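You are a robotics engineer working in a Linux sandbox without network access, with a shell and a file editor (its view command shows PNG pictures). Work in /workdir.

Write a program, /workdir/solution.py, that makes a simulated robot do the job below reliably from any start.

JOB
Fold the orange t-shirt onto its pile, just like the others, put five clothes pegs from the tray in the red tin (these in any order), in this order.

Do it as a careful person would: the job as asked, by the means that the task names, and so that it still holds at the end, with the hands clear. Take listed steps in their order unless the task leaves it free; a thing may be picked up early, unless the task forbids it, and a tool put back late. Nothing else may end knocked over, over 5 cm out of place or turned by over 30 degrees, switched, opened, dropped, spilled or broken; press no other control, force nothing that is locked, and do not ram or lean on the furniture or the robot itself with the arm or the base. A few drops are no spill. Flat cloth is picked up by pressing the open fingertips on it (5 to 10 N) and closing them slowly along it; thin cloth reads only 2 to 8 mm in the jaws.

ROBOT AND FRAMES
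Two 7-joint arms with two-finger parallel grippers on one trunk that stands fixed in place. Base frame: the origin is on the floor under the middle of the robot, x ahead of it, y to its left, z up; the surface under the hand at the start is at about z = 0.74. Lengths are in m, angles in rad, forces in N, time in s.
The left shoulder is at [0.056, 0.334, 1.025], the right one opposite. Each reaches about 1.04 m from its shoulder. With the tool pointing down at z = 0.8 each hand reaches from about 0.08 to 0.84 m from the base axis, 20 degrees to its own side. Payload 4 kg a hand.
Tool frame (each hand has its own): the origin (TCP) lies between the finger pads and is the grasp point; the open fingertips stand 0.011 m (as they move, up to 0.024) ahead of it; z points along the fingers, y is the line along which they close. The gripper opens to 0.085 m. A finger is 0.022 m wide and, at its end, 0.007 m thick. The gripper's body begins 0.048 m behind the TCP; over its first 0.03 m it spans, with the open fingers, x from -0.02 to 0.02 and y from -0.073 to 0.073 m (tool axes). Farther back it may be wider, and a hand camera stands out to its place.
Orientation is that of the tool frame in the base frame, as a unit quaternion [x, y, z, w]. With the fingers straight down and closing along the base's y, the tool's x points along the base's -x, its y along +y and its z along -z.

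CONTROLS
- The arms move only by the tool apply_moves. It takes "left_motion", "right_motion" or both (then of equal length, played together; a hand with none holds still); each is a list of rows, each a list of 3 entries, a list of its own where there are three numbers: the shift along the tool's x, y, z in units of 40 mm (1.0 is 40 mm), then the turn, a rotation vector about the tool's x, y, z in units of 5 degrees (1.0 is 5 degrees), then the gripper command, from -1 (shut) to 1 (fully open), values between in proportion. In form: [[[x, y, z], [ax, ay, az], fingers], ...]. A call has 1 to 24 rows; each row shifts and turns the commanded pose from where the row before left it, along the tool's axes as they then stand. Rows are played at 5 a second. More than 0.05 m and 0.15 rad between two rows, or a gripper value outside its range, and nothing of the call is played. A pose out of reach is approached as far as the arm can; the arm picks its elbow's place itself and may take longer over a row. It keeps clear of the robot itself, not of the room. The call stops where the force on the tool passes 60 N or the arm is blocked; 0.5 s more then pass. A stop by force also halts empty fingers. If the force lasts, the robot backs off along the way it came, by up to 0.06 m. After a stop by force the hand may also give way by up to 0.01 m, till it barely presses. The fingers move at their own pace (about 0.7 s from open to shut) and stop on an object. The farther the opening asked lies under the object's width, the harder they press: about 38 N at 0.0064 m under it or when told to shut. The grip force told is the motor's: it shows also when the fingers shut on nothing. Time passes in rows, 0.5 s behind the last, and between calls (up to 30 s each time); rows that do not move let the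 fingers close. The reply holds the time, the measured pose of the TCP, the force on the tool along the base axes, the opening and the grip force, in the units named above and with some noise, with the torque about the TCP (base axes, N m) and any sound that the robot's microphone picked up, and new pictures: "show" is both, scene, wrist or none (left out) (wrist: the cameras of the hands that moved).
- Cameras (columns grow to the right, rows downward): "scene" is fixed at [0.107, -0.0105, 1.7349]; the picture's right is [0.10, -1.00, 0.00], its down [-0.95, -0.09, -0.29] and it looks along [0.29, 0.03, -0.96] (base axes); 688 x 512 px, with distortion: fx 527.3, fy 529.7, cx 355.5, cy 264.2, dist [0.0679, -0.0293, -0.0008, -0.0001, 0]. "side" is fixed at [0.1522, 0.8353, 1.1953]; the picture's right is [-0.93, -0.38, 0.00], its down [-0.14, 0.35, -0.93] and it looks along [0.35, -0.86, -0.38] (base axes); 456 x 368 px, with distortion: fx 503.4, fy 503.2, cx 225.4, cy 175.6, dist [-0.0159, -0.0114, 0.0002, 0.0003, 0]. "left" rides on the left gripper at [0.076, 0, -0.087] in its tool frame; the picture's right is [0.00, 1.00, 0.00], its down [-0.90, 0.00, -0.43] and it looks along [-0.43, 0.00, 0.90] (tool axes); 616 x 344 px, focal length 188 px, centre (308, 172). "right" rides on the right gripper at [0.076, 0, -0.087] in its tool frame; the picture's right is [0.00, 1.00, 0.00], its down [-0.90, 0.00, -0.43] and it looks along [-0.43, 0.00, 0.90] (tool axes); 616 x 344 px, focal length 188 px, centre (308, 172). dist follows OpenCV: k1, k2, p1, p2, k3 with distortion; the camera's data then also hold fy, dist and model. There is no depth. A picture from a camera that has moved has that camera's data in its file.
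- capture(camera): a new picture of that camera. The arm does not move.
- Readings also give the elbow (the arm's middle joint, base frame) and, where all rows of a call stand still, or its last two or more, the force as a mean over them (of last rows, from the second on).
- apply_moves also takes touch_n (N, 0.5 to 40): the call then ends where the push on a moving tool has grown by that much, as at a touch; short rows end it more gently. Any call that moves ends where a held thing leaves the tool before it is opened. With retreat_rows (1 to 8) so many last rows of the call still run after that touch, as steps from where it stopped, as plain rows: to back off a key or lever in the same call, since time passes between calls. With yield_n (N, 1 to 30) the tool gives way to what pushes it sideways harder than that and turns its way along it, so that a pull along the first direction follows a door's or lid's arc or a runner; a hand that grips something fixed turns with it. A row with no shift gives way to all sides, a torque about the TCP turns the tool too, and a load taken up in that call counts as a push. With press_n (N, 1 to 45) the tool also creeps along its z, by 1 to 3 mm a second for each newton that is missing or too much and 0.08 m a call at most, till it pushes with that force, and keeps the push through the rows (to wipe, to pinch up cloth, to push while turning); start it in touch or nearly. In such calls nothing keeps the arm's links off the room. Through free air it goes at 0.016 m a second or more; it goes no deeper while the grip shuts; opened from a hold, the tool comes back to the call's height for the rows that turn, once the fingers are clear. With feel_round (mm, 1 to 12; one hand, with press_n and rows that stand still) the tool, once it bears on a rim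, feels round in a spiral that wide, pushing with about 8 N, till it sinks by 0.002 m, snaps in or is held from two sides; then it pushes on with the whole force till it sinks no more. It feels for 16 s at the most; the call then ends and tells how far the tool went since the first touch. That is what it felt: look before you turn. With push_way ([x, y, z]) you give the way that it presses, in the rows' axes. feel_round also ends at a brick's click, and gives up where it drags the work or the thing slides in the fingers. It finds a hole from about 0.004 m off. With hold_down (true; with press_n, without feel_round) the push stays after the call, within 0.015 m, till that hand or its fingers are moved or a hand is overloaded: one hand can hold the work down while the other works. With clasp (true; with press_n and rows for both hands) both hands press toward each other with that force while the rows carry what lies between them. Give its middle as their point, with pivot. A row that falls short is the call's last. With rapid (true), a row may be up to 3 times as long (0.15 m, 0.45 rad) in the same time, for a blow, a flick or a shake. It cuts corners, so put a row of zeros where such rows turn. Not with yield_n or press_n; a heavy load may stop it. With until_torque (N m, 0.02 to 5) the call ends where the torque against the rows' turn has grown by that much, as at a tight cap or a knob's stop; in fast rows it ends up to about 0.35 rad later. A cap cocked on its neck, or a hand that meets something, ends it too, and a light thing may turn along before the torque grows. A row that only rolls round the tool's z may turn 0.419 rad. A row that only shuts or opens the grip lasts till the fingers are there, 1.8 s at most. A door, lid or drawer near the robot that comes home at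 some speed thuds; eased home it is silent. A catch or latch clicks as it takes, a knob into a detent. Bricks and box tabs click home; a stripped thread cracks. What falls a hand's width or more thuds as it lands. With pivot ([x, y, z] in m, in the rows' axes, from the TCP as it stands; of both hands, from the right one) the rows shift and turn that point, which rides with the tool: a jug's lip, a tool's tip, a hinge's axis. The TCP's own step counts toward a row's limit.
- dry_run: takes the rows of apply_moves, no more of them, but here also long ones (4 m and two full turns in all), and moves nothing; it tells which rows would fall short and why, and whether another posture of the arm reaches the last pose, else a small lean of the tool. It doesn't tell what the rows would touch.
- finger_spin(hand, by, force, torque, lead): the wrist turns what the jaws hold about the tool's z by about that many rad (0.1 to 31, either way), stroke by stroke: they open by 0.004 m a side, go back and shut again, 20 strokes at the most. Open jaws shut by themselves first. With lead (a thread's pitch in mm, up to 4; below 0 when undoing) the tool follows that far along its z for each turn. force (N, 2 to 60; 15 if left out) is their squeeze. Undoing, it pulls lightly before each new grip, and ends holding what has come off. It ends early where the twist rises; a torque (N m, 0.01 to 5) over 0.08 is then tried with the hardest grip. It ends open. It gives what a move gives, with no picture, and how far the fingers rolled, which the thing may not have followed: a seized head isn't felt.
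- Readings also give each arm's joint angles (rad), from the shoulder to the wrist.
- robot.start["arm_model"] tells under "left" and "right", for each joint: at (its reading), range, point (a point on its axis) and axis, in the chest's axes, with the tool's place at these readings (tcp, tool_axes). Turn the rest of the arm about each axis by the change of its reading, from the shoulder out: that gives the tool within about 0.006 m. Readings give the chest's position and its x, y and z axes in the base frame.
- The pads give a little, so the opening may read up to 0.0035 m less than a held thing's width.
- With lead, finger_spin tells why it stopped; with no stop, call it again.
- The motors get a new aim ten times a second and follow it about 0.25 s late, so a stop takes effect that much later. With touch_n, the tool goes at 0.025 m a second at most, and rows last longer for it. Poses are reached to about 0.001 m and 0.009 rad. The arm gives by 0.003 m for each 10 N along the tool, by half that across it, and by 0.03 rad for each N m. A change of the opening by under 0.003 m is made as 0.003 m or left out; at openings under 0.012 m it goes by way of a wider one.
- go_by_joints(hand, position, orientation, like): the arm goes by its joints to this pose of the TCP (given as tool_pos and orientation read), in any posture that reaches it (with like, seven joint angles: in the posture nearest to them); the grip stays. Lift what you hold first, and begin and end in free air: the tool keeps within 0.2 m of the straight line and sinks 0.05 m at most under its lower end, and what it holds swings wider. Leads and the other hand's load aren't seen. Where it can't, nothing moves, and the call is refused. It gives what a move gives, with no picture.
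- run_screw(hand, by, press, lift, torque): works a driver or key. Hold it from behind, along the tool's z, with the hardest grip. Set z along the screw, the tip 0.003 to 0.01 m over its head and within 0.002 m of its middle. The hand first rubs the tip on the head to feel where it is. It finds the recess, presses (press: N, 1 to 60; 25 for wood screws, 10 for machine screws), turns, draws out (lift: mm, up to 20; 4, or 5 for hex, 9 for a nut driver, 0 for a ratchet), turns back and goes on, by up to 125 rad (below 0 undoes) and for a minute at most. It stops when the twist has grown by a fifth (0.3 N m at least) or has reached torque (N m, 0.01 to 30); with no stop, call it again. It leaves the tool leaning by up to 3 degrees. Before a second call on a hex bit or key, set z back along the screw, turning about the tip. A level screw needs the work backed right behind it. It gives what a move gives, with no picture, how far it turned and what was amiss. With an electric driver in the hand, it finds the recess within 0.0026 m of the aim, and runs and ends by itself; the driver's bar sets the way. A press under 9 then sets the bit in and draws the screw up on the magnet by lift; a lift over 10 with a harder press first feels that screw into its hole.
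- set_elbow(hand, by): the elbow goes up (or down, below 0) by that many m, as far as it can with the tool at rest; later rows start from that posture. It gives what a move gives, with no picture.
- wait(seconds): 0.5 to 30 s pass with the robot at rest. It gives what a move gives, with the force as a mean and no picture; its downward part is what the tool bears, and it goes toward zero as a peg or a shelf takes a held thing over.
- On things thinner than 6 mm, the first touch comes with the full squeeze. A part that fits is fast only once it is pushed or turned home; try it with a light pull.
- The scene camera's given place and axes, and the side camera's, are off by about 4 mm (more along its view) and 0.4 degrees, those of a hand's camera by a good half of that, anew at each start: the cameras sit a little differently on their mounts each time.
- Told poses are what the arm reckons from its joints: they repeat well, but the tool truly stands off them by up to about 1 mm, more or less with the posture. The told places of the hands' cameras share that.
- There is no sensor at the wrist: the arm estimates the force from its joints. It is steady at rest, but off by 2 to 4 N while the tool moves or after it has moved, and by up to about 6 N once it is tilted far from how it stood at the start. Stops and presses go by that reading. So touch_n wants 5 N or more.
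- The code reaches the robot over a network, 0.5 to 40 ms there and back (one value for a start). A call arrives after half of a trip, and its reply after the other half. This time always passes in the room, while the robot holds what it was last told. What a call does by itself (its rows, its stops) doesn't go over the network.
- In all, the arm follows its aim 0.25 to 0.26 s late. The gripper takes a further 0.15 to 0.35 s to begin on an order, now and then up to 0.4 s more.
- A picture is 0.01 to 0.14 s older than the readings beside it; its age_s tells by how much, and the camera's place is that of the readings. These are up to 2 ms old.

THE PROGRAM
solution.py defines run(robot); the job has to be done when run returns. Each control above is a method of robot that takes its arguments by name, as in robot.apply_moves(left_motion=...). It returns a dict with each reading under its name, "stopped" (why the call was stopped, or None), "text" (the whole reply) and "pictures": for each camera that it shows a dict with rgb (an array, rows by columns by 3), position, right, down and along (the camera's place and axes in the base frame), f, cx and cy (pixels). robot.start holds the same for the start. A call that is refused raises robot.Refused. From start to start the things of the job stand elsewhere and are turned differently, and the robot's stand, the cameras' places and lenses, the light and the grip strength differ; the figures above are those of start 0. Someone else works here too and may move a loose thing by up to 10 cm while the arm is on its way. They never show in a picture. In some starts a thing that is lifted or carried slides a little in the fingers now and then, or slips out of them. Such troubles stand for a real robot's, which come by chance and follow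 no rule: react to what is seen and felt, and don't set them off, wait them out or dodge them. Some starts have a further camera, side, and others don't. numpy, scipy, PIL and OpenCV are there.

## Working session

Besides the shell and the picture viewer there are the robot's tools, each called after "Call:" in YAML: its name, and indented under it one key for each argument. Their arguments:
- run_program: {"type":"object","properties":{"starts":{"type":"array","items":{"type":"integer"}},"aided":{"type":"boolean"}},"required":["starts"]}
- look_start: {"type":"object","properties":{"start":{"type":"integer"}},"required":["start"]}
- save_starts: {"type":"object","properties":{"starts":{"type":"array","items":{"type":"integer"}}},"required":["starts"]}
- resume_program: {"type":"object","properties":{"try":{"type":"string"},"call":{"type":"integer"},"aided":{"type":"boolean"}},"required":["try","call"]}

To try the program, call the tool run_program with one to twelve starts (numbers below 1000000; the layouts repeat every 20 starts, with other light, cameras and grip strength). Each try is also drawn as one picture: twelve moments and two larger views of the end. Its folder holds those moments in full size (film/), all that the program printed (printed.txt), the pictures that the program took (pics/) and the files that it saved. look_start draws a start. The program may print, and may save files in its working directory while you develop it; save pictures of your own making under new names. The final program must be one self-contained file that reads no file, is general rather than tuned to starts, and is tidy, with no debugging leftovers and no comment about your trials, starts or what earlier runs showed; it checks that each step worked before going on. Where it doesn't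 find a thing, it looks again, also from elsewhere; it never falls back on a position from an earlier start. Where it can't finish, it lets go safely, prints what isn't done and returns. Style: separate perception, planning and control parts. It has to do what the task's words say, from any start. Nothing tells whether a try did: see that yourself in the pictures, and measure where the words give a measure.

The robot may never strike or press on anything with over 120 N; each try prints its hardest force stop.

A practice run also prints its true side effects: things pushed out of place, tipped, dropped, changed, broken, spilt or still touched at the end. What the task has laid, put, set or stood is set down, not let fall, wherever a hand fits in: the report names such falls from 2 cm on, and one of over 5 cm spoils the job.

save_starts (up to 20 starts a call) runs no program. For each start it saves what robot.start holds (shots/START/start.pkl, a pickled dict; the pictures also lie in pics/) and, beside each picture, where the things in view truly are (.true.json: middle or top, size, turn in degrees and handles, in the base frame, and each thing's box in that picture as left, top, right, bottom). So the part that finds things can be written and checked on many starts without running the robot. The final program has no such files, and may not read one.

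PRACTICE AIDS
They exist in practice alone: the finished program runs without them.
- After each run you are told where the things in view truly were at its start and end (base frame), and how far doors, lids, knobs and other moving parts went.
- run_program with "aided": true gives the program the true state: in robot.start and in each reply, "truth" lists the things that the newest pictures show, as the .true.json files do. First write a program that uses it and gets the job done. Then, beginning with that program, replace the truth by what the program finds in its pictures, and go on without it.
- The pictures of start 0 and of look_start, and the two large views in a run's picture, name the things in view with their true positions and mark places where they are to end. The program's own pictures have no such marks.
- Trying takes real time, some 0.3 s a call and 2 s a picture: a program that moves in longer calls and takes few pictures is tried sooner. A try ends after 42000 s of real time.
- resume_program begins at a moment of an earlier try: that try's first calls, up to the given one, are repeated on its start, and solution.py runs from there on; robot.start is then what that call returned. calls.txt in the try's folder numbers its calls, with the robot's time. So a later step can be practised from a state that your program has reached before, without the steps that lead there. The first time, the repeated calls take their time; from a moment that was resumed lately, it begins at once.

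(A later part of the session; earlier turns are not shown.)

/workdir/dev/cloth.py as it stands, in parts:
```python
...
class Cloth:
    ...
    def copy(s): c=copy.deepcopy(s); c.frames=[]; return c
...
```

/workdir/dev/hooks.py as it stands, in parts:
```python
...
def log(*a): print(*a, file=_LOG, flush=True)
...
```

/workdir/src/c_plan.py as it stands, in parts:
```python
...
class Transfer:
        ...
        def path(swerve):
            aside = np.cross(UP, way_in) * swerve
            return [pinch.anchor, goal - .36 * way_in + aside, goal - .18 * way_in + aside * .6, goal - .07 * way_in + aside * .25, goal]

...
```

```bash
cd /workdir && ls runs/008_start0 | tr '\n' ' ' && cat runs/008_start0/log.txt | cut -c1-260
```

```text
calls.txt film film.png log.txt pics printed.txt snap_00_look.pkl snap_01_look.pkl snap_02_look.pkl snap_03_look.pkl snap_04_look.pkl snap_05_look.pkl snap_06_look.pkl snap_07_look.pkl snap_08_pinch.pkl snap_09_down.pkl snap_10_off.pkl snap_11_look.pkl snap_12_look.pkl snap_13_look.pkl snap_14_pinch.pkl snap_15_down.pkl snap_16_off.pkl snap_17_look.pkl snap_18_look.pkl snap_19_look.pkl snap_20_pinch.pkl snap_21_down.pkl snap_22_off.pkl snap_23_look.pkl snap_24_look.pkl snap_25_look.pkl snap_26_off.pkl snap_27_look.pkl snap_28_look.pkl snap_29_look.pkl snap_30_pinch.pkl snap_31_down.pkl snap_32_off.pkl snap_33_look.pkl snap_34_look.pkl snap_35_look.pkl solution.py variant 0 {'hem_yaw': 0, 'hem_stroke': 0.07, 'back': 0.06, 'plough': 0.023, 'lift': 0.035, 'press': 5, 'skew': 0, 'up': 0.052}
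untwist      t=7.5 real=20 | l [0.42, 0.22, 1.049] F=[1.1, 0.2, 2.2] w=0.0852 g=0
untwist      t=14.5 real=40 | r [0.505, -0.42, 1.173] F=[1.3, -0.3, -1.9] w=0.0852 g=0
   truth [[0.233, -0.449, 0.742], [0.233, 0.049, 0.742], [0.782, 0.162, 0.741], [0.783, -0.562, 0.741]] [0.913, -0.2, 0.742] 0.747 1.0
view         t=17.2 real=49 | l [0.42, 0.22, 1.051] F=[-0.8, 0.0, 1.4] w=0.0852 g=0 | r [0.699, -0.251, 1.139] F=[0.5, -0.7, -2.6] w=0.0852 g=0
   truth [[0.233, -0.449, 0.742], [0.233, 0.049, 0.742], [0.782, 0.162, 0.741], [0.783, -0.562, 0.741]] [0.913, -0.2, 0.742] 0.747 1.0
survey       t=21.6 real=61 | r [0.471, -0.678, 0.858] F=[-0.9, -1.4, -1.3] w=0.0404 g=0
survey       t=22.7 real=65 | r [0.47, -0.679, 0.8] F=[-0.2, -1.8, 0.3] w=0.0404 g=0
survey       t=24.9 real=71 | r [0.471, -0.68, 0.774] F=[0.1, 0.0, 1.1] w=0.0404 g=0
     ! stopped in row 4 (right hand): the force on the tool changed by as much as was asked; the commanded pose now lies on the row's line, as far along as the tool got
survey       t=26.0 real=75 | r [0.469, -0.679, 0.875] F=[0.6, -0.7, -0.7] w=0.0404 g=0
view         t=27.6 real=79 | l [0.42, 0.22, 1.05] F=[-0.5, -0.6, 2.5] w=0.0852 g=0 | r [0.521, -0.68, 1.022] F=[-0.8, -0.6, -1.6] w=0.0852 g=0
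   truth [[0.233, -0.449, 0.742], [0.233, 0.049, 0.742], [0.782, 0.162, 0.741], [0.783, -0.562, 0.741]] [0.913, -0.2, 0.742] 0.747 1.0
   truth pile [0.473, -0.662, 0.769] -87.0
view         t=30.0 real=87 | l [0.42, 0.22, 1.05] F=[0.1, -0.2, 2.5] w=0.0852 g=0 | r [0.348, -0.609, 1.023] F=[-0.3, 0.0, -1.2] w=0.0852 g=0
   truth [[0.233, -0.449, 0.742], [0.233, 0.049, 0.742], [0.782, 0.162, 0.741], [0.783, -0.562, 0.741]] [0.913, -0.2, 0.742] 0.747 1.0
   truth pile [0.473, -0.662, 0.769] -87.0
view         t=32.4 real=94 | l [0.42, 0.22, 1.05] F=[-0.6, 0.2, 2.5] w=0.0852 g=0 | r [0.347, -0.751, 1.023] F=[1.5, -1.2, -2.4] w=0.0852 g=0
   truth [[0.233, -0.449, 0.742], [0.233, 0.049, 0.742], [0.782, 0.162, 0.741], [0.783, -0.562, 0.741]] [0.913, -0.2, 0.742] 0.747 1.0
   truth pile [0.473, -0.662, 0.769] -87.0
LOOK mid [ 0.471 -0.664] yaw 2.6 0.364 x 0.291 flanks 0.140 -0.141 area 0.0976 hidden 0.00
view         t=37.0 real=107 | l [0.42, 0.22, 1.05] F=[-1.0, 0.4, 0.5] w=0.0852 g=0 | r [0.702, -0.202, 1.175] F=[-0.7, -1.7, -1.1] w=0.0852 g=0
   truth [[0.233, -0.449, 0.742], [0.233, 0.049, 0.742], [0.782, 0.162, 0.741], [0.783, -0.562, 0.741]] [0.913, -0.2, 0.742] 0.747 1.0
view         t=40.3 real=116 | l [0.42, 0.22, 1.05] F=[-0.4, -0.2, 1.5] w=0.0852 g=0 | r [0.367, -0.063, 1.176] F=[-0.7, -0.8, 0.2] w=0.0852 g=0
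   truth [[0.233, -0.449, 0.742], [0.233, 0.049, 0.742], [0.782, 0.162, 0.741], [0.783, -0.562, 0.741]] [0.913, -0.2, 0.742] 0.747 1.0
view         t=43.2 real=124 | l [0.42, 0.22, 1.05] F=[-1.8, 0.8, 1.7] w=0.0852 g=0 | r [0.366, -0.343, 1.174] F=[0.8, -1.1, -1.8] w=0.0852 g=0
   truth [[0.233, -0.449, 0.742], [0.233, 0.049, 0.742], [0.782, 0.162, 0.741], [0.783, -0.562, 0.741]] [0.913, -0.2, 0.742] 0.747 1.0
LOOK mid [ 0.586 -0.202] yaw 0.1 0.704 x 0.760 flanks 0.250 -0.250 area 0.3725 hidden 0.00
SHIRT mid [ 0.586 -0.202] yaw 0.1 0.704 x 0.760 flanks 0.250 -0.250 area 0.3725 hidden 0.00 pile top 0.7761
pinch        t=49.1 real=163 | l [0.244, 0.034, 0.741] F=[-0.9, 0.7, 1.6] w=0.0504 g=0 | r [0.757, 0.16, 0.746] F=[1.1, -1.1, -2.1] w=0.0504 g=0
pinch        t=52.2 real=288 | l [0.269, 0.033, 0.742] F=[-3.4, 1.0, 7.9] w=0.0044 g=7 | r [0.771, 0.141, 0.745] F=[-1.6, 0.7, 5.8] w=0.0044 g=10
   truth [[0.233, -0.446, 0.742], [0.268, 0.045, 0.743], [0.789, 0.154, 0.753], [0.782, -0.56, 0.741]] [0.913, -0.198, 0.742] 0.757 1.0
carry        t=56.4 real=449 | l [0.27, -0.108, 0.758] F=[-1.1, 1.5, 2.7] w=0.0044 g=7 | r [0.767, -0.238, 0.754] F=[0.4, -0.8, 0.7] w=0.0044 g=10
   truth [[0.234, -0.447, 0.742], [0.27, -0.096, 0.759], [0.787, -0.226, 0.756], [0.782, -0.56, 0.741]] [0.913, -0.198, 0.742] 0.776 0.79
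let_go       t=59.0 real=524 | l [0.269, -0.178, 0.754] F=[-1.5, 1.1, 2.1] w=0.0352 g=0 | r [0.767, -0.285, 0.754] F=[0.4, 0.1, -1.1] w=0.0356 g=0
lift_off     t=60.2 real=547 | l [0.269, -0.178, 0.864] F=[-0.3, -0.2, 1.8] w=0.0352 g=0 | r [0.767, -0.285, 0.863] F=[-0.4, -1.9, -2.1] w=0.0356 g=0
   truth [[0.234, -0.447, 0.742], [0.259, -0.164, 0.763], [0.77, -0.288, 0.751], [0.782, -0.56, 0.741]] [0.913, -0.198, 0.742] 0.769 0.79
view         t=64.0 real=564 | l [0.419, 0.22, 1.05] F=[-1.5, 0.1, -0.2] w=0.0852 g=0 | r [0.705, -0.203, 1.178] F=[-0.5, -1.4, -0.4] w=0.0852 g=0
   truth [[0.234, -0.447, 0.742], [0.259, -0.164, 0.763], [0.77, -0.288, 0.751], [0.782, -0.56, 0.741]] [0.913, -0.198, 0.742] 0.77 0.79
view         t=67.5 real=571 | l [0.42, 0.219, 1.05] F=[-1.5, -0.4, 0.5] w=0.0852 g=0 | r [0.369, -0.061, 1.177] F=[1.8, -1.0, -1.6] w=0.0852 g=0
   truth [[0.234, -0.447, 0.742], [0.259, -0.164, 0.763], [0.77, -0.288, 0.751], [0.782, -0.56, 0.741]] [0.913, -0.198, 0.742] 0.77 0.79
view         t=69.8 real=577 | l [0.42, 0.221, 1.05] F=[0.8, 0.8, 1.6] w=0.0852 g=0 | r [0.369, -0.342, 1.179] F=[0.2, 0.4, -3.0] w=0.0852 g=0
   truth [[0.234, -0.447, 0.742], [0.259, -0.164, 0.763], [0.77, -0.288, 0.751], [0.782, -0.56, 0.741]] [0.913, -0.198, 0.742] 0.77 0.79
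LOOK mid [ 0.583 -0.32 ] yaw -0.6 0.702 x 0.517 flanks 0.257 -0.131 area 0.2785 hidden 0.00
pinch        t=75.5 real=612 | l [0.245, -0.434, 0.75] F=[-1.1, 0.3, 0.1] w=0.0504 g=0 | r [0.759, -0.563, 0.743] F=[0.5, -1.6, -0.6] w=0.0500 g=0
pinch        t=78.6 real=739 | l [0.268, -0.437, 0.749] F=[-1.7, 2.0, 7.4] w=0.0052 g=4 | r [0.765, -0.539, 0.743] F=[-0.4, -3.0, 7.1] w=0.0044 g=8
   truth [[0.266, -0.442, 0.751], [0.257, -0.171, 0.763], [0.768, -0.289, 0.751], [0.784, -0.548, 0.741]] [0.911, -0.198, 0.742] 0.77 0.77
carry        t=82.9 real=895 | l [0.271, -0.291, 0.756] F=[1.7, 0.5, 4.0] w=0.0032 g=38 | r [0.77, -0.17, 0.766] F=[0.8, 0.8, -0.3] w=0.0044 g=8
   truth [[0.271, -0.295, 0.76], [0.257, -0.17, 0.763], [0.77, -0.275, 0.758], [0.787, -0.179, 0.764]] [0.91, -0.199, 0.742] 0.779 0.54
let_go       t=85.7 real=978 | l [0.271, -0.222, 0.754] F=[0.1, -0.8, 2.8] w=0.0352 g=0 | r [0.772, -0.123, 0.768] F=[2.2, -2.0, -1.5] w=0.0356 g=0
lift_off     t=86.9 real=993 | l [0.272, -0.166, 0.84] F=[-1.0, 1.2, 1.5] w=0.0352 g=0 | r [0.764, -0.125, 0.879] F=[0.3, 0.1, -0.8] w=0.0356 g=0
   truth [[0.256, -0.239, 0.768], [0.257, -0.17, 0.763], [0.769, -0.276, 0.758], [0.776, -0.149, 0.763]] [0.91, -0.199, 0.742] 0.774 0.54
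view         t=90.0 real=1003 | l [0.419, 0.221, 1.047] F=[0.6, 1.4, 1.5] w=0.0852 g=0 | r [0.703, -0.201, 1.177] F=[0.2, -0.3, -3.0] w=0.0852 g=0
   truth [[0.256, -0.239, 0.768], [0.257, -0.17, 0.763], [0.769, -0.276, 0.758], [0.776, -0.149, 0.763]] [0.91, -0.199, 0.742] 0.774 0.54
view         t=92.7 real=1009 | l [0.42, 0.22, 1.05] F=[-0.3, -0.5, -0.3] w=0.0852 g=0 | r [0.364, -0.061, 1.178] F=[2.2, -1.3, -2.0] w=0.0852 g=0
   truth [[0.256, -0.239, 0.768], [0.257, -0.17, 0.763], [0.769, -0.276, 0.758], [0.776, -0.149, 0.763]] [0.91, -0.199, 0.742] 0.774 0.54
view         t=95.7 real=1016 | l [0.421, 0.22, 1.05] F=[0.1, 1.9, 2.2] w=0.0852 g=0 | r [0.367, -0.34, 1.178] F=[2.1, -0.5, -2.5] w=0.0852 g=0
   truth [[0.256, -0.239, 0.768], [0.257, -0.17, 0.763], [0.769, -0.276, 0.758], [0.776, -0.149, 0.763]] [0.91, -0.199, 0.742] 0.774 0.54
LOOK mid [ 0.581 -0.205] yaw -0.4 0.707 x 0.284 flanks 0.141 -0.139 area 0.1898 hidden 0.00
pinch        t=101.2 real=1051 | l [0.891, -0.084, 0.755] F=[0.1, 1.0, 2.1] w=0.0504 g=0 | r [0.88, -0.337, 0.745] F=[0.7, 0.3, -0.5] w=0.0500 g=0
pinch        t=104.3 real=1144 | l [0.887, -0.109, 0.749] F=[-0.5, 1.5, 7.8] w=0.0048 g=10 | r [0.881, -0.316, 0.746] F=[1.7, -2.6, 6.7] w=0.0048 g=8
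   truth [[0.258, -0.241, 0.768], [0.26, -0.168, 0.763], [0.773, -0.277, 0.758], [0.781, -0.15, 0.763]] [0.911, -0.203, 0.742] 0.773 0.53
carry        t=112.4 real=1447 | l [0.454, -0.105, 0.776] F=[0.8, 1.8, 2.7] w=0.0044 g=8 | r [0.452, -0.31, 0.776] F=[-0.2, -1.6, -0.1] w=0.0044 g=8
   truth [[0.359, -0.238, 0.772], [0.357, -0.182, 0.76], [0.483, -0.24, 0.755], [0.475, -0.235, 0.747]] [0.482, -0.189, 0.774] 0.8 0.26
let_go       t=117.4 real=1683 | l [0.281, -0.106, 0.763] F=[-0.3, 0.2, 1.7] w=0.0504 g=0 | r [0.28, -0.309, 0.763] F=[3.1, -0.9, 0.3] w=0.0504 g=0
lift_off     t=118.5 real=1729 | l [0.281, -0.106, 0.873] F=[-0.1, -0.2, 0.9] w=0.0504 g=0 | r [0.295, -0.309, 0.871] F=[-0.6, -0.9, -1.2] w=0.0504 g=0
   truth [[0.154, -0.234, 0.753], [0.161, -0.174, 0.742], [0.282, -0.239, 0.755], [0.276, -0.233, 0.746]] [0.264, -0.185, 0.767] 0.807 0.24
view         t=121.3 real=1827 | l [0.42, 0.22, 1.05] F=[-1.0, -0.9, 2.0] w=0.0852 g=0 | r [0.532, -0.202, 1.009] F=[-0.6, -1.8, -1.6] w=0.0852 g=0
   truth [[0.154, -0.234, 0.753], [0.161, -0.174, 0.742], [0.282, -0.239, 0.755], [0.276, -0.233, 0.746]] [0.264, -0.185, 0.767] 0.807 0.24
view         t=123.2 real=1896 | l [0.42, 0.22, 1.05] F=[0.5, 1.4, 1.4] w=0.0852 g=0 | r [0.358, -0.133, 1.007] F=[2.5, -2.2, -0.6] w=0.0852 g=0
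   truth [[0.154, -0.234, 0.753], [0.161, -0.174, 0.742], [0.282, -0.239, 0.755], [0.276, -0.233, 0.746]] [0.264, -0.185, 0.767] 0.807 0.24
view         t=124.9 real=1960 | l [0.42, 0.22, 1.05] F=[-1.4, 0.2, -0.4] w=0.0852 g=0 | r [0.359, -0.276, 1.009] F=[0.9, 0.2, -2.0] w=0.0852 g=0
   truth [[0.154, -0.234, 0.753], [0.161, -0.174, 0.742], [0.282, -0.239, 0.755], [0.276, -0.233, 0.746]] [0.264, -0.185, 0.767] 0.807 0.24
LOOK mid [ 0.303 -0.21 ] yaw 0.8 0.307 x 0.302 flanks 0.148 -0.147 area 0.0833 hidden 0.00
run          t=130.6 real=2138 | r [0.303, -0.209, 0.94] F=[0.7, 0.6, 0.2] w=0.0852 g=0
shove        t=132.3 real=2197 | r [0.304, -0.211, 0.737] F=[0.9, -2.3, 6.8] w=0.0856 g=0
shove        t=133.6 real=2265 | r [0.304, -0.211, 0.738] F=[0.8, -1.6, 5.3] w=0.0852 g=0
shove        t=143.1 real=2609 | r [0.773, -0.326, 0.731] F=[0.5, 2.4, 8.0] w=0.0860 g=1
lift_off     t=144.2 real=2641 | r [0.77, -0.329, 0.835] F=[-0.4, -2.3, -1.5] w=0.0852 g=0
   truth [[0.903, -0.147, 0.76], [0.936, -0.196, 0.76], [0.808, -0.258, 0.746], [0.826, -0.245, 0.745]] [0.828, -0.3, 0.777] 0.805 0.25
view         t=145.8 real=2652 | l [0.42, 0.22, 1.05] F=[-0.1, 0.6, 1.1] w=0.0852 g=0 | r [0.822, -0.329, 1.009] F=[1.4, -1.2, -2.3] w=0.0852 g=0
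   truth [[0.903, -0.147, 0.76], [0.936, -0.196, 0.76], [0.808, -0.258, 0.746], [0.826, -0.245, 0.745]] [0.828, -0.3, 0.777] 0.805 0.25
view         t=147.6 real=2657 | l [0.42, 0.22, 1.05] F=[0.4, -0.1, 0.3] w=0.0852 g=0 | r [0.65, -0.258, 1.009] F=[0.9, -1.8, -2.3] w=0.0852 g=0
   truth [[0.903, -0.147, 0.76], [0.936, -0.196, 0.76], [0.808, -0.258, 0.746], [0.826, -0.245, 0.745]] [0.828, -0.3, 0.777] 0.805 0.25
view         t=149.2 real=2663 | l [0.42, 0.22, 1.05] F=[-0.3, -0.1, 0.4] w=0.0852 g=0 | r [0.648, -0.401, 1.009] F=[0.9, 0.0, -1.4] w=0.0852 g=0
   truth [[0.903, -0.147, 0.76], [0.936, -0.196, 0.76], [0.808, -0.258, 0.746], [0.826, -0.245, 0.745]] [0.828, -0.3, 0.777] 0.805 0.25
   truth pile [0.473, -0.662, 0.769] -87.0
LOOK mid [ 0.819 -0.278] yaw 42.7 0.333 x 0.279 flanks 0.134 -0.131 area 0.0855 hidden 0.00
pinch        t=152.6 real=2683 | r [0.779, -0.466, 0.746] F=[0.2, 0.7, 1.2] w=0.0624 g=0
pinch        t=155.9 real=2800 | r [0.8, -0.448, 0.748] F=[-0.8, -3.2, 6.6] w=0.0076 g=12
     ! right hand out of reach, approached as far as the arm can: row 14 (row 14: joint 4 at its end (1 is at the shoulder); short by 0.002 m and 0.0 rad)
   truth [[0.903, -0.148, 0.76], [0.937, -0.198, 0.76], [0.807, -0.258, 0.746], [0.826, -0.245, 0.745]] [0.828, -0.3, 0.776] 0.805 0.25
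carry        t=162.7 real=3087 | r [0.325, -0.782, 0.794] F=[2.6, -0.1, 0.5] w=0.0072 g=10
   truth [[0.627, -0.607, 0.799], [0.615, -0.676, 0.799], [0.477, -0.623, 0.785], [0.497, -0.625, 0.784]] [0.475, -0.685, 0.809] 0.84 0.27
let_go       t=165.4 real=3171 | r [0.297, -0.784, 0.797] F=[1.1, 0.0, -0.2] w=0.0504 g=0
lift_off     t=166.7 real=3187 | r [0.296, -0.784, 0.908] F=[1.5, -0.6, -2.3] w=0.0504 g=0
   truth [[0.627, -0.607, 0.799], [0.615, -0.676, 0.799], [0.477, -0.623, 0.784], [0.498, -0.625, 0.784]] [0.475, -0.684, 0.809] 0.841 0.27
view         t=170.1 real=3199 | l [0.42, 0.22, 1.05] F=[0.6, 0.4, 0.6] w=0.0852 g=0 | r [0.522, -0.663, 1.037] F=[-0.2, -0.7, -1.1] w=0.0852 g=0
   truth [[0.627, -0.607, 0.799], [0.615, -0.676, 0.799], [0.477, -0.623, 0.784], [0.498, -0.625, 0.784]] [0.475, -0.684, 0.809] 0.841 0.27
   truth pile [0.473, -0.662, 0.769] -87.0
view         t=172.7 real=3207 | l [0.42, 0.22, 1.05] F=[0.2, 0.5, 0.6] w=0.0852 g=0 | r [0.348, -0.592, 1.037] F=[1.7, -1.1, -0.7] w=0.0852 g=0
   truth [[0.627, -0.607, 0.799], [0.615, -0.676, 0.799], [0.477, -0.623, 0.784], [0.498, -0.625, 0.784]] [0.475, -0.684, 0.809] 0.841 0.27
   truth pile [0.473, -0.662, 0.769] -87.0
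view         t=174.3 real=3213 | l [0.42, 0.22, 1.05] F=[0.2, 0.7, 1.5] w=0.0852 g=0 | r [0.348, -0.737, 1.038] F=[-0.7, -1.6, -2.5] w=0.0852 g=0
   truth [[0.627, -0.607, 0.799], [0.615, -0.676, 0.799], [0.477, -0.623, 0.784], [0.498, -0.625, 0.784]] [0.475, -0.684, 0.809] 0.841 0.27
   truth pile [0.473, -0.662, 0.769] -87.0
LOOK mid [ 0.472 -0.658] yaw 0.8 0.362 x 0.304 flanks 0.149 -0.148 area 0.1035 hidden 0.00
```

View /workdir/runs/008_start0/film.png

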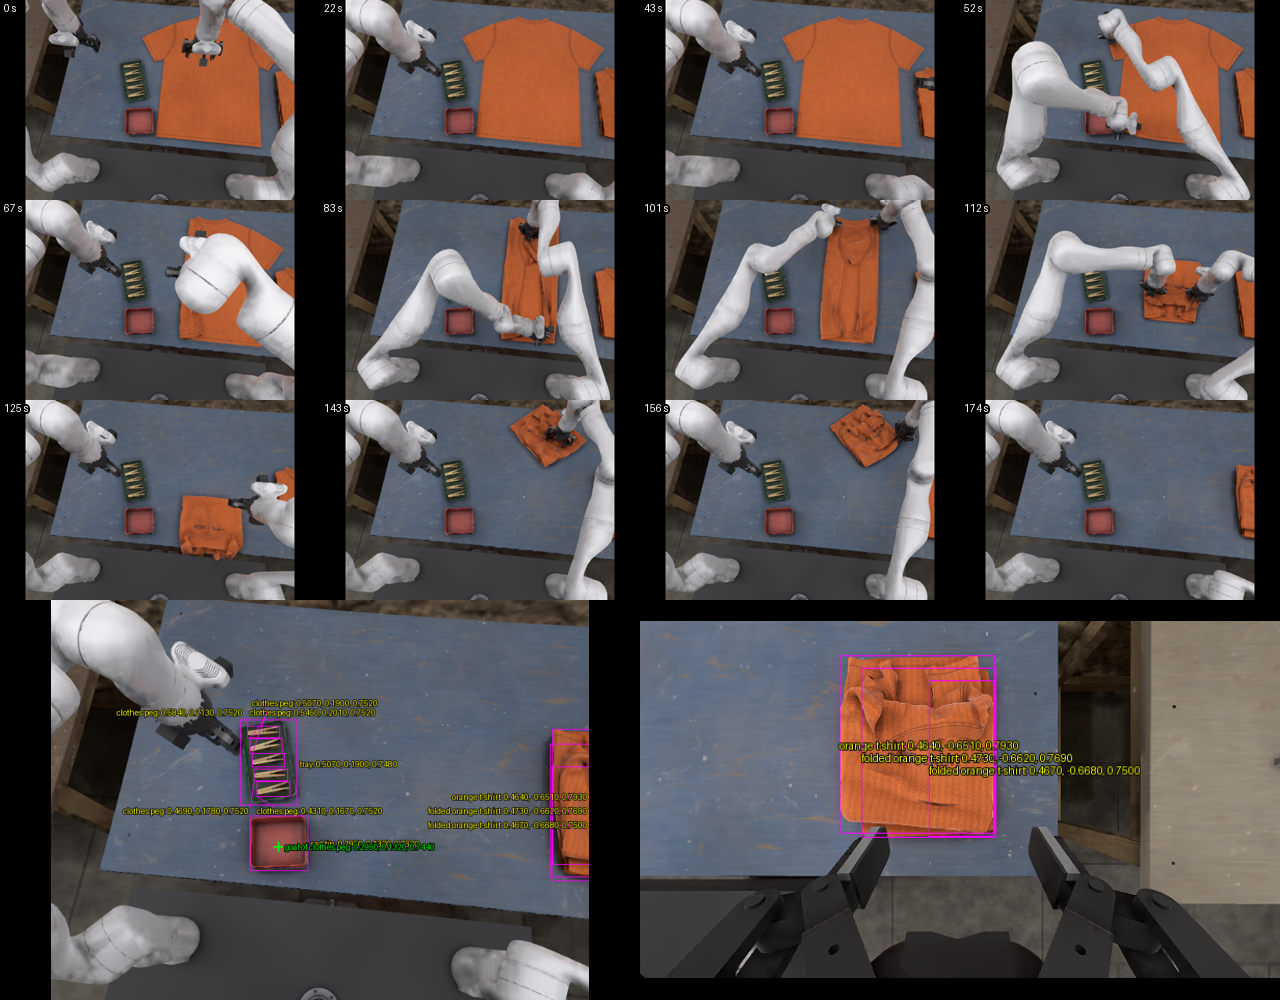

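```bash
cd /workdir && cat dev/looks.py dev/row.py dev/sheet.py
```

```text
# looks.py RUNPREFIX stage : top views (ortho) of the look pictures after a stage, all starts
import sys,glob,pickle,cv2,numpy as np,re
sys.path.insert(0,'/workdir'); 
def top(pics,z,ctr,span=(.8,.56),px=.0016):
    X=ctr[0]+span[0]/2-np.arange(0,span[0],px); Y=ctr[1]+span[1]/2-np.arange(0,span[1],px)
    G=np.stack(np.broadcast_arrays(X[:,None],Y[None,:],z),-1); acc=0; W=1e-12
    for p in pics:
        r=G-np.array(p['position']); d=np.maximum(r@p['along'],1e-6)
        c=(p['f']*(r@p['right'])/d+p['cx']-.5).astype('f4'); w=(p['f']*(r@p['down'])/d+p['cy']-.5).astype('f4')
        half=np.array([(0,.63),(.46,.63),(.44,.48),(.3,.32),(.3,.09),(.51,.07),(.74,.34),(.95,.39),(1.7,.8),(1.7,1),(0,1)]); m=np.ones(p['rgb'].shape[:2],'f4')
        for s in(1,-1): cv2.fillPoly(m,[(half*(s,1)*p['f']+(p['cx'],p['cy'])).astype('i4')],0)
        k=(cv2.remap(m,c,w,cv2.INTER_LINEAR)>.99)*(-r[...,2]/np.linalg.norm(r,axis=-1))**24
        acc=acc+k[...,None]*cv2.remap(p['rgb'][...,::-1].astype('f4'),c,w,cv2.INTER_CUBIC); W=W+k
    im=np.clip(acc/W[...,None],0,255).astype('u1').copy()
    for x in np.arange(0,1.3,.1):
        i=int((X[0]-x)/px)
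        if 0<=i<len(X): cv2.putText(im,'-%.1f'%x,(0,i+3),0,.35,(255,255,255))
    for y in np.arange(-1.1,.6,.1):
        j=int((Y[0]-y)/px)
        if 0<=j<len(Y): cv2.putText(im,'|%.1f'%y,(j-1,len(X)-3),0,.35,(255,255,255))
    return im
def groups(run):
    out=[];prev=None
    for f in sorted(glob.glob(run+'/snap_*.pkl')):
        if f.endswith('look.pkl'):
            if prev!='look': out.append([])
            out[-1]+=list(pickle.load(open(f,'rb')).values()); prev='look'
        else: prev=None
    return out
if __name__=='__main__':
    runs=sorted(glob.glob('/workdir/runs/%s*'%sys.argv[1]),key=lambda r:int(r.split('start')[1])); k=int(sys.argv[2]); z=float(sys.argv[3]); span=eval(sys.argv[4]); ims=[]
    for run in runs:
        g=groups(run); L=[l for l in open(run+'/log.txt') if l.startswith('LOOK')]
        try: p=g[k]; ctr=[float(x) for x in re.search(r'\[(.*?)\]',L[k]).group(1).split()]
        except IndexError: continue
        im=top(p,z,ctr,span,float(sys.argv[5]) if len(sys.argv)>5 else .0016); cv2.putText(im,run.split('/')[-1],(30,12),0,.45,(0,255,255)); ims.append(im)
    n=max(1,1900//ims[0].shape[1]); n=min(n,len(ims)); n=3 if n in(4,5) and len(ims)==6 else n
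    ims+=[ims[0]*0]*(-len(ims)%n)
    cv2.imwrite('/tmp/a.jpg',np.vstack([np.hstack(ims[i:i+n]) for i in range(0,len(ims),n)]))
# row.py RUNS(comma) height names cam [crop x0,x1,y0,y1 fractions]: one row per run
import sys,glob,pickle,cv2,numpy as np
H=int(sys.argv[2]); rows=[]; cr=eval(sys.argv[5]) if len(sys.argv)>5 else (0,1,0,1)
for r in sys.argv[1].split(','):
    run=sorted(glob.glob('/workdir/runs/%s'%r))[-1]; ims=[]; fs=sorted(glob.glob(run+'/snap_*.pkl'))
    sel=sys.argv[3]
    if sel[0]=='[': fs=eval('[f for f in fs if "look" not in f]'+sel)
    else: fs=[f for f in fs if any(s in f.split('snap_')[1] for s in sel.split(','))]
    for f in fs:
        d=pickle.load(open(f,'rb'))
        for cam in sys.argv[4].split(','):
            if cam not in d: continue
            im=d[cam]['rgb'][...,::-1]; h,w=im.shape[:2]; im=np.ascontiguousarray(im[int(cr[2]*h):int(cr[3]*h),int(cr[0]*w):int(cr[1]*w)])
            im=cv2.resize(im,(im.shape[1]*H//im.shape[0],H),interpolation=cv2.INTER_AREA); cv2.putText(im,r[-7:]+' '+f.split('snap_')[1][:-4],(4,12),0,.42,(0,255,255)); ims.append(im)
    if ims: rows.append(np.hstack(ims))
W=max(r.shape[1] for r in rows); cv2.imwrite('/tmp/a.jpg',np.vstack([np.pad(r,((0,0),(0,W-r.shape[1]),(0,0))) for r in rows]))
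import sys,glob,pickle,cv2,numpy as np
sys.path.insert(0,'/workdir/dev')
from ortho import *
run=sorted(glob.glob('/workdir/runs/%s*'%sys.argv[1]))[-1]
H=int(sys.argv[2]) if len(sys.argv)>2 else 300
sel=sys.argv[3].split(',') if len(sys.argv)>3 and sys.argv[3]!='all' else None
cams=sys.argv[4].split(',') if len(sys.argv)>4 else None
ims=[]
for f in sorted(glob.glob(run+'/snap_*.pkl')):
    nm=f.split('snap_')[1][:-4]
    if sel and not any(s in nm for s in sel): continue
    for c,p in pickle.load(open(f,'rb')).items():
        if cams and c not in cams: continue
        im=np.ascontiguousarray(p['rgb'][...,::-1]); im=cv2.resize(im,(im.shape[1]*H//im.shape[0],H),interpolation=cv2.INTER_AREA)
        cv2.putText(im,nm+' '+c,(4,14),0,.5,(0,255,255)); ims.append(im)
rows=[[]];W=1850
for im in ims:
    if sum(i.shape[1] for i in rows[-1])+im.shape[1]>W: rows.append([])
    rows[-1].append(im)
rows=[np.hstack(r) for r in rows]; W=max(r.shape[1] for r in rows)
cv2.imwrite('/tmp/a.jpg',np.vstack([np.pad(r,((0,0),(0,W-r.shape[1]),(0,0))) for r in rows]))
```

```bash
cd /workdir && cat > dev/looks.py <<'EOF'
# looks.py RUNPREFIX k[,k..] z span px : top views (ortho) of the k-th LOOK, all starts
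import sys,glob,pickle,cv2,numpy as np,re
sys.path.insert(0,'/workdir'); 
def top(pics,z,ctr,span=(.8,.56),px=.0016):
    X=ctr[0]+span[0]/2-np.arange(0,span[0],px); Y=ctr[1]+span[1]/2-np.arange(0,span[1],px)
    G=np.stack(np.broadcast_arrays(X[:,None],Y[None,:],z),-1); acc=0; W=1e-12
    for p in pics:
        r=G-np.array(p['position']); d=np.maximum(r@p['along'],1e-6)
        c=(p['f']*(r@p['right'])/d+p['cx']-.5).astype('f4'); w=(p['f']*(r@p['down'])/d+p['cy']-.5).astype('f4')
        half=np.array([(0,.63),(.46,.63),(.44,.48),(.3,.32),(.3,.09),(.51,.07),(.74,.34),(.95,.39),(1.7,.8),(1.7,1),(0,1)]); m=np.ones(p['rgb'].shape[:2],'f4')
        for s in(1,-1): cv2.fillPoly(m,[(half*(s,1)*p['f']+(p['cx'],p['cy'])).astype('i4')],0)
        k=(cv2.remap(m,c,w,cv2.INTER_LINEAR)>.99)*(-r[...,2]/np.linalg.norm(r,axis=-1))**24
        acc=acc+k[...,None]*cv2.remap(p['rgb'][...,::-1].astype('f4'),c,w,cv2.INTER_CUBIC); W=W+k
    im=np.clip(acc/W[...,None],0,255).astype('u1').copy()
    for x in np.arange(0,1.3,.1):
        i=int((X[0]-x)/px)
        if 0<=i<len(X): cv2.putText(im,'-%.1f'%x,(0,i+3),0,.35,(255,255,255))
    for y in np.arange(-1.1,.6,.1):
        j=int((Y[0]-y)/px)
        if 0<=j<len(Y): cv2.putText(im,'|%.1f'%y,(j-1,len(X)-3),0,.35,(255,255,255))
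    return im
def looks(run):
    """[(pictures, centre)] for each LOOK line"""
    fs=[f for f in sorted(glob.glob(run+'/snap_*_look.pkl'))]; out=[]; n=0; i=0
    lines=open(run+'/log.txt').read().split('\n')
    total=sum(l.startswith('view') for l in lines); extra=len(fs)-total; i=extra
    for l in lines:
        if l.startswith('view'): n+=1
        elif l.startswith('LOOK'):
            out.append((fs[i:i+n],[float(x) for x in re.search(r'\[(.*?)\]',l).group(1).split()])); i+=n; n=0
        elif l[:1].isalpha() and n: i+=n; n=0
    return out
if __name__=='__main__':
    runs=sorted(glob.glob('/workdir/runs/%s*'%sys.argv[1]),key=lambda r:int(r.split('start')[1])); ks=[int(k) for k in sys.argv[2].split(',')]; z=float(sys.argv[3]); span=eval(sys.argv[4]); ims=[]
    for k in ks:
      for run in runs:
        try: fs,ctr=looks(run)[k]
        except IndexError: continue
        p=[q for f in fs for q in pickle.load(open(f,'rb')).values()]
        im=top(p,z,ctr,span,float(sys.argv[5]) if len(sys.argv)>5 else .0016); cv2.putText(im,run.split('/')[-1]+' #%d'%k,(30,12),0,.45,(0,255,255)); ims.append(im)
    n=max(1,1900//ims[0].shape[1]); n=min(n,len(ims),len(runs)); n=3 if n in(4,5) and len(runs)==6 else n
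    ims+=[ims[0]*0]*(-len(ims)%n)
    cv2.imwrite('/tmp/a.jpg',np.vstack([np.hstack(ims[i:i+n]) for i in range(0,len(ims),n)]))
EOF
for s in 0 3 6 8 17 19; do echo == $s; grep -E "LOOK|MISS|!" runs/008_start$s/log.txt | cut -c1-200 | tail -n +4; done; python3 dev/looks.py 008 3 .75 "(.76,.4)" .0013
```

```text
== 0
LOOK mid [ 0.583 -0.32 ] yaw -0.6 0.702 x 0.517 flanks 0.257 -0.131 area 0.2785 hidden 0.00
LOOK mid [ 0.581 -0.205] yaw -0.4 0.707 x 0.284 flanks 0.141 -0.139 area 0.1898 hidden 0.00
LOOK mid [ 0.303 -0.21 ] yaw 0.8 0.307 x 0.302 flanks 0.148 -0.147 area 0.0833 hidden 0.00
LOOK mid [ 0.819 -0.278] yaw 42.7 0.333 x 0.279 flanks 0.134 -0.131 area 0.0855 hidden 0.00
     ! right hand out of reach, approached as far as the arm can: row 14 (row 14: joint 4 at its end (1 is at the shoulder); short by 0.002 m and 0.0 rad)
LOOK mid [ 0.472 -0.658] yaw 0.8 0.362 x 0.304 flanks 0.149 -0.148 area 0.1035 hidden 0.00
== 3
LOOK mid [ 0.626 -0.361] yaw -1.9 0.698 x 0.509 flanks 0.244 -0.140 area 0.2673 hidden 0.00
LOOK mid [ 0.628 -0.247] yaw -2.7 0.696 x 0.272 flanks 0.131 -0.130 area 0.1722 hidden 0.00
LOOK mid [ 0.571 -0.244] yaw -1.4 0.698 x 0.279 flanks 0.132 -0.133 area 0.1772 hidden 0.00
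LOOK mid [ 0.333 -0.242] yaw -2.8 0.285 x 0.287 flanks 0.141 -0.143 area 0.0755 hidden 0.00
LOOK mid [ 0.794 -0.307] yaw -8.5 0.280 x 0.351 flanks 0.173 -0.162 area 0.0869 hidden 0.00
LOOK mid [ 0.527 -0.73 ] yaw 3.5 0.352 x 0.323 flanks 0.146 -0.158 area 0.0994 hidden 0.00
== 6
LOOK mid [ 0.676 -0.225] yaw -3.9 0.696 x 0.488 flanks 0.233 -0.137 area 0.2591 hidden 0.00
LOOK mid [ 0.683 -0.125] yaw -5.2 0.690 x 0.276 flanks 0.133 -0.133 area 0.1760 hidden 0.00
LOOK mid [ 0.624 -0.12 ] yaw -6.0 0.705 x 0.274 flanks 0.136 -0.134 area 0.1822 hidden 0.00
LOOK mid [ 0.533 -0.111] yaw -5.2 0.317 x 0.302 flanks 0.150 -0.145 area 0.0895 hidden 0.00
== 8
LOOK mid [ 0.58  -0.216] yaw -2.0 0.705 x 0.524 flanks 0.253 -0.141 area 0.2810 hidden 0.00
LOOK mid [ 0.582 -0.11 ] yaw -2.1 0.705 x 0.302 flanks 0.145 -0.143 area 0.1951 hidden 0.00
LOOK mid [ 0.343 -0.118] yaw -24.5 0.348 x 0.303 flanks 0.149 -0.150 area 0.0932 hidden 0.00
shove        t=143.6 real=2131 | r [0.693, -0.119, 0.733] MISS 0.117 q=[3.074, -1.412, 1.854, 0.913, 1.278, 1.447, 0.065] F=[-3.0, -0.8, 3.2] w=0.0861 g=1
     ! right hand out of reach, approached as far as the arm can: row 4 (row 4: joint 1 at its end (1 is at the shoulder); short by 0.006 m and 0.07 rad)
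lift_off     t=145.1 real=2186 | r [0.693, -0.12, 0.742] MISS 0.100 q=[3.06, -1.508, 1.574, 0.915, 1.527, 1.6, 0.037] F=[-0.7, -1.8, -1.9] w=0.0853 g=0
     ! right hand out of reach, approached as far as the arm can: row 1 (row 1: joint 1 at its end (1 is at the shoulder); short by 0.028 m and 0.0 rad)
LOOK mid [ 0.688 -0.117] yaw -33.0 0.301 x 0.342 flanks 0.147 -0.168 area 0.0918 hidden 0.00
     ! right hand out of reach, approached as far as the arm can: row 22 (row 22: joint 1, 7 at its end (1 is at the shoulder); short by 0.01 m and 0.017 rad)
pinch        t=156.7 real=2321 | r [0.497, -0.158, 0.748] MISS 0.029 q=[3.06, -0.843, 2.508, 1.785, 0.689, 0.75, -3.06] F=[-1.6, 0.0, -1.0] w=0.0624 g=0
     ! right hand out of reach, approached as far as the arm can: row 1 (row 1: joint 1, 7 at its end (1 is at the shoulder); short by 0.004 m and 0.0 rad)
LOOK mid [ 0.444 -0.547] yaw 2.4 0.362 x 0.285 flanks 0.140 -0.139 area 0.0953 hidden 0.00
== 17
LOOK mid [ 0.58  -0.355] yaw -1.0 0.699 x 0.520 flanks 0.252 -0.142 area 0.2796 hidden 0.00
LOOK mid [ 0.58  -0.231] yaw -4.5 0.694 x 0.272 flanks 0.131 -0.133 area 0.1727 hidden 0.00
LOOK mid [ 0.572 -0.229] yaw -4.7 0.702 x 0.271 flanks 0.134 -0.134 area 0.1779 hidden 0.00
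LOOK mid [ 0.285 -0.208] yaw -5.1 0.287 x 0.294 flanks 0.144 -0.144 area 0.0773 hidden 0.00
LOOK mid [ 0.793 -0.372] yaw 25.1 0.323 x 0.282 flanks 0.139 -0.135 area 0.0824 hidden 0.00
LOOK mid [ 0.496 -0.743] yaw 7.1 0.357 x 0.301 flanks 0.145 -0.147 area 0.0998 hidden 0.00
== 19
LOOK mid [ 0.68  -0.312] yaw -0.5 0.700 x 0.518 flanks 0.257 -0.135 area 0.2795 hidden 0.00
LOOK mid [ 0.68  -0.194] yaw -0.0 0.696 x 0.276 flanks 0.136 -0.136 area 0.1838 hidden 0.00
LOOK mid [ 0.612 -0.192] yaw 0.1 0.704 x 0.273 flanks 0.134 -0.136 area 0.1812 hidden 0.00
LOOK mid [ 0.377 -0.203] yaw 2.4 0.284 x 0.280 flanks 0.138 -0.138 area 0.0731 hidden 0.00
LOOK mid [ 0.855 -0.344] yaw 26.2 0.315 x 0.270 flanks 0.130 -0.133 area 0.0786 hidden 0.00
     ! right hand out of reach, approached as far as the arm can: row 12 (row 12: joint 4 at its end (1 is at the shoulder); short by 0.002 m and 0.0 rad)
LOOK mid [ 0.513 -0.656] yaw -0.4 0.358 x 0.301 flanks 0.146 -0.147 area 0.0993 hidden 0.00
```

View /tmp/a.jpg

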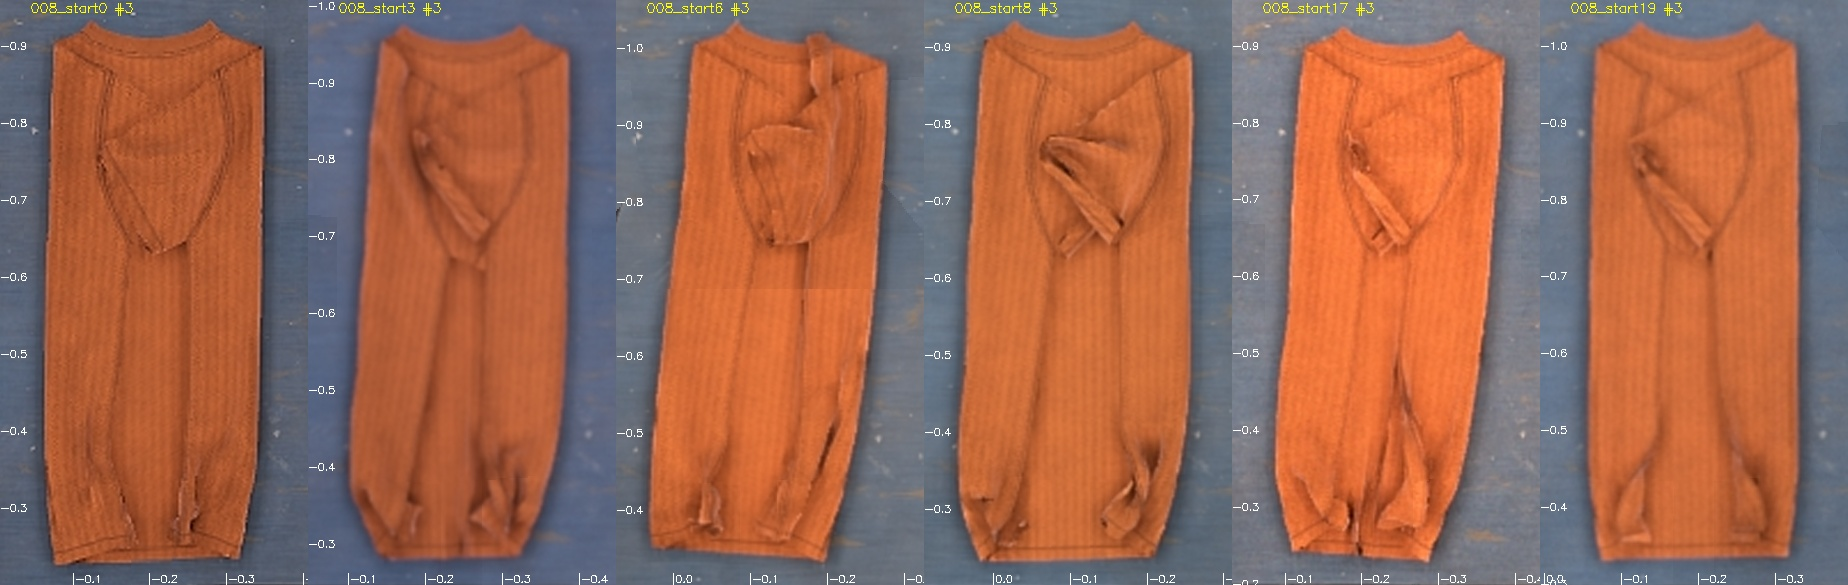

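```bash
cd /workdir && cat > /tmp/v.py <<'EOF'
import sys; sys.path.insert(0,'/workdir/dev')
from looks import *
rows=[]
for st,z in ((0,.76),(1,.76),(2,.8)):
    ims=[]
    for s,k in ((0,4),(3,5),(6,5),(8,4),(17,5),(19,5)):
        run='/workdir/runs/008_start%d'%s
        try:
            fs,ctr=looks(run)[k+st]; p=[q for f in fs for q in pickle.load(open(f,'rb')).values()]
            im=top(p,z,ctr,(.44,.42),.00135); cv2.putText(im,'s%d'%s,(30,12),0,.45,(0,255,255))
        except IndexError: im=ims[0]*0
        ims.append(im)
    rows.append(np.hstack(ims))
cv2.imwrite('/tmp/a.jpg',np.vstack(rows))
EOF
python3 /tmp/v.py; for s in 0 3 6 8 17 19; do echo == $s; grep -A1 -E "^(carry|lift_off)" runs/008_start$s/log.txt | grep truth | cut -c1-200 | tail -n +5; done
```

```text
== 0
   truth [[0.359, -0.238, 0.772], [0.357, -0.182, 0.76], [0.483, -0.24, 0.755], [0.475, -0.235, 0.747]] [0.482, -0.189, 0.774] 0.8 0.26
   truth [[0.154, -0.234, 0.753], [0.161, -0.174, 0.742], [0.282, -0.239, 0.755], [0.276, -0.233, 0.746]] [0.264, -0.185, 0.767] 0.807 0.24
   truth [[0.903, -0.147, 0.76], [0.936, -0.196, 0.76], [0.808, -0.258, 0.746], [0.826, -0.245, 0.745]] [0.828, -0.3, 0.777] 0.805 0.25
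   truth [[0.627, -0.607, 0.799], [0.615, -0.676, 0.799], [0.477, -0.623, 0.785], [0.497, -0.625, 0.784]] [0.475, -0.685, 0.809] 0.84 0.27
   truth [[0.627, -0.607, 0.799], [0.615, -0.676, 0.799], [0.477, -0.623, 0.784], [0.498, -0.625, 0.784]] [0.475, -0.684, 0.809] 0.841 0.27
== 3
   truth [[0.255, -0.324, 0.757], [0.249, -0.174, 0.749], [0.749, -0.322, 0.76], [0.784, -0.179, 0.76]] [0.904, -0.24, 0.742] 0.779 0.51
   truth [[0.357, -0.313, 0.752], [0.354, -0.177, 0.752], [0.448, -0.255, 0.752], [0.416, -0.239, 0.745]] [0.474, -0.23, 0.773] 0.814 0.24
   truth [[0.2, -0.307, 0.723], [0.201, -0.176, 0.722], [0.291, -0.252, 0.751], [0.258, -0.236, 0.745]] [0.309, -0.225, 0.77] 0.816 0.22
   truth [[0.759, -0.14, 0.758], [0.882, -0.167, 0.748], [0.844, -0.226, 0.752], [0.819, -0.22, 0.745]] [0.829, -0.399, 0.769] 0.829 0.26
   truth [[0.44, -0.592, 0.786], [0.565, -0.568, 0.768], [0.544, -0.633, 0.788], [0.514, -0.647, 0.784]] [0.59, -0.801, 0.803] 0.855 0.25
   truth [[0.44, -0.592, 0.786], [0.566, -0.569, 0.766], [0.544, -0.633, 0.788], [0.514, -0.647, 0.784]] [0.59, -0.801, 0.803] 0.855 0.25
== 6
   truth [[0.306, -0.131, 0.761], [0.311, -0.038, 0.762], [0.818, -0.151, 0.766], [0.84, -0.098, 0.759]] [0.958, -0.147, 0.742] 0.779 0.51
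   truth [[0.403, -0.137, 0.757], [0.411, -0.047, 0.765], [0.501, -0.135, 0.755], [0.481, -0.123, 0.753]] [0.536, -0.076, 0.772] 0.807 0.25
   truth [[0.404, -0.134, 0.754], [0.407, -0.05, 0.756], [0.497, -0.132, 0.755], [0.478, -0.12, 0.75]] [0.488, -0.052, 0.773] 0.796 0.25
== 8
   truth [[0.36, -0.176, 0.756], [0.361, -0.033, 0.76], [0.494, -0.118, 0.744], [0.45, -0.167, 0.747]] [0.464, -0.078, 0.763] 0.794 0.27
   truth [[0.207, -0.137, 0.754], [0.257, 0.0, 0.756], [0.353, -0.129, 0.745], [0.293, -0.157, 0.746]] [0.231, -0.053, 0.761] 0.802 0.27
   truth [[0.69, 0.026, 0.754], [0.812, -0.044, 0.757], [0.674, -0.117, 0.745], [0.657, -0.053, 0.746]] [0.766, -0.01, 0.759] 0.803 0.26
   truth [[0.69, 0.026, 0.754], [0.812, -0.044, 0.757], [0.674, -0.117, 0.745], [0.657, -0.053, 0.746]] [0.766, -0.01, 0.759] 0.803 0.26
== 17
   truth [[0.254, -0.282, 0.753], [0.257, -0.166, 0.752], [0.751, -0.325, 0.754], [0.787, -0.18, 0.758]] [0.902, -0.255, 0.742] 0.776 0.5
   truth [[0.353, -0.3, 0.756], [0.357, -0.167, 0.755], [0.485, -0.251, 0.754], [0.443, -0.212, 0.746]] [0.471, -0.218, 0.773] 0.797 0.25
   truth [[0.162, -0.286, 0.704], [0.145, -0.151, 0.743], [0.269, -0.232, 0.754], [0.23, -0.194, 0.745]] [0.247, -0.2, 0.773] 0.81 0.21
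   truth [[0.871, -0.244, 0.762], [0.934, -0.352, 0.765], [0.783, -0.363, 0.752], [0.834, -0.368, 0.745]] [0.809, -0.379, 0.78] 0.805 0.24
   truth [[0.618, -0.637, 0.8], [0.648, -0.769, 0.801], [0.493, -0.722, 0.793], [0.544, -0.747, 0.784]] [0.519, -0.757, 0.809] 0.841 0.25
   truth [[0.618, -0.638, 0.8], [0.648, -0.768, 0.801], [0.493, -0.723, 0.793], [0.544, -0.747, 0.784]] [0.517, -0.762, 0.809] 0.841 0.26
== 19
   truth [[0.29, -0.285, 0.763], [0.293, -0.095, 0.754], [0.799, -0.267, 0.754], [0.81, -0.108, 0.762]] [0.946, -0.197, 0.742] 0.775 0.51
   truth [[0.391, -0.251, 0.771], [0.401, -0.101, 0.753], [0.483, -0.256, 0.755], [0.466, -0.203, 0.745]] [0.507, -0.191, 0.775] 0.804 0.24
   truth [[0.244, -0.254, 0.699], [0.266, -0.102, 0.701], [0.319, -0.257, 0.757], [0.305, -0.204, 0.745]] [0.334, -0.189, 0.774] 0.797 0.21
   truth [[0.958, -0.241, 0.771], [1.013, -0.388, 0.753], [0.877, -0.284, 0.755], [0.908, -0.327, 0.745]] [0.873, -0.353, 0.78] 0.804 0.23
   truth [[0.659, -0.585, 0.812], [0.637, -0.759, 0.794], [0.565, -0.593, 0.796], [0.575, -0.647, 0.784]] [0.531, -0.667, 0.81] 0.846 0.24
   truth [[0.659, -0.585, 0.812], [0.637, -0.759, 0.794], [0.565, -0.593, 0.796], [0.575, -0.647, 0.784]] [0.532, -0.666, 0.81] 0.845 0.25
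```

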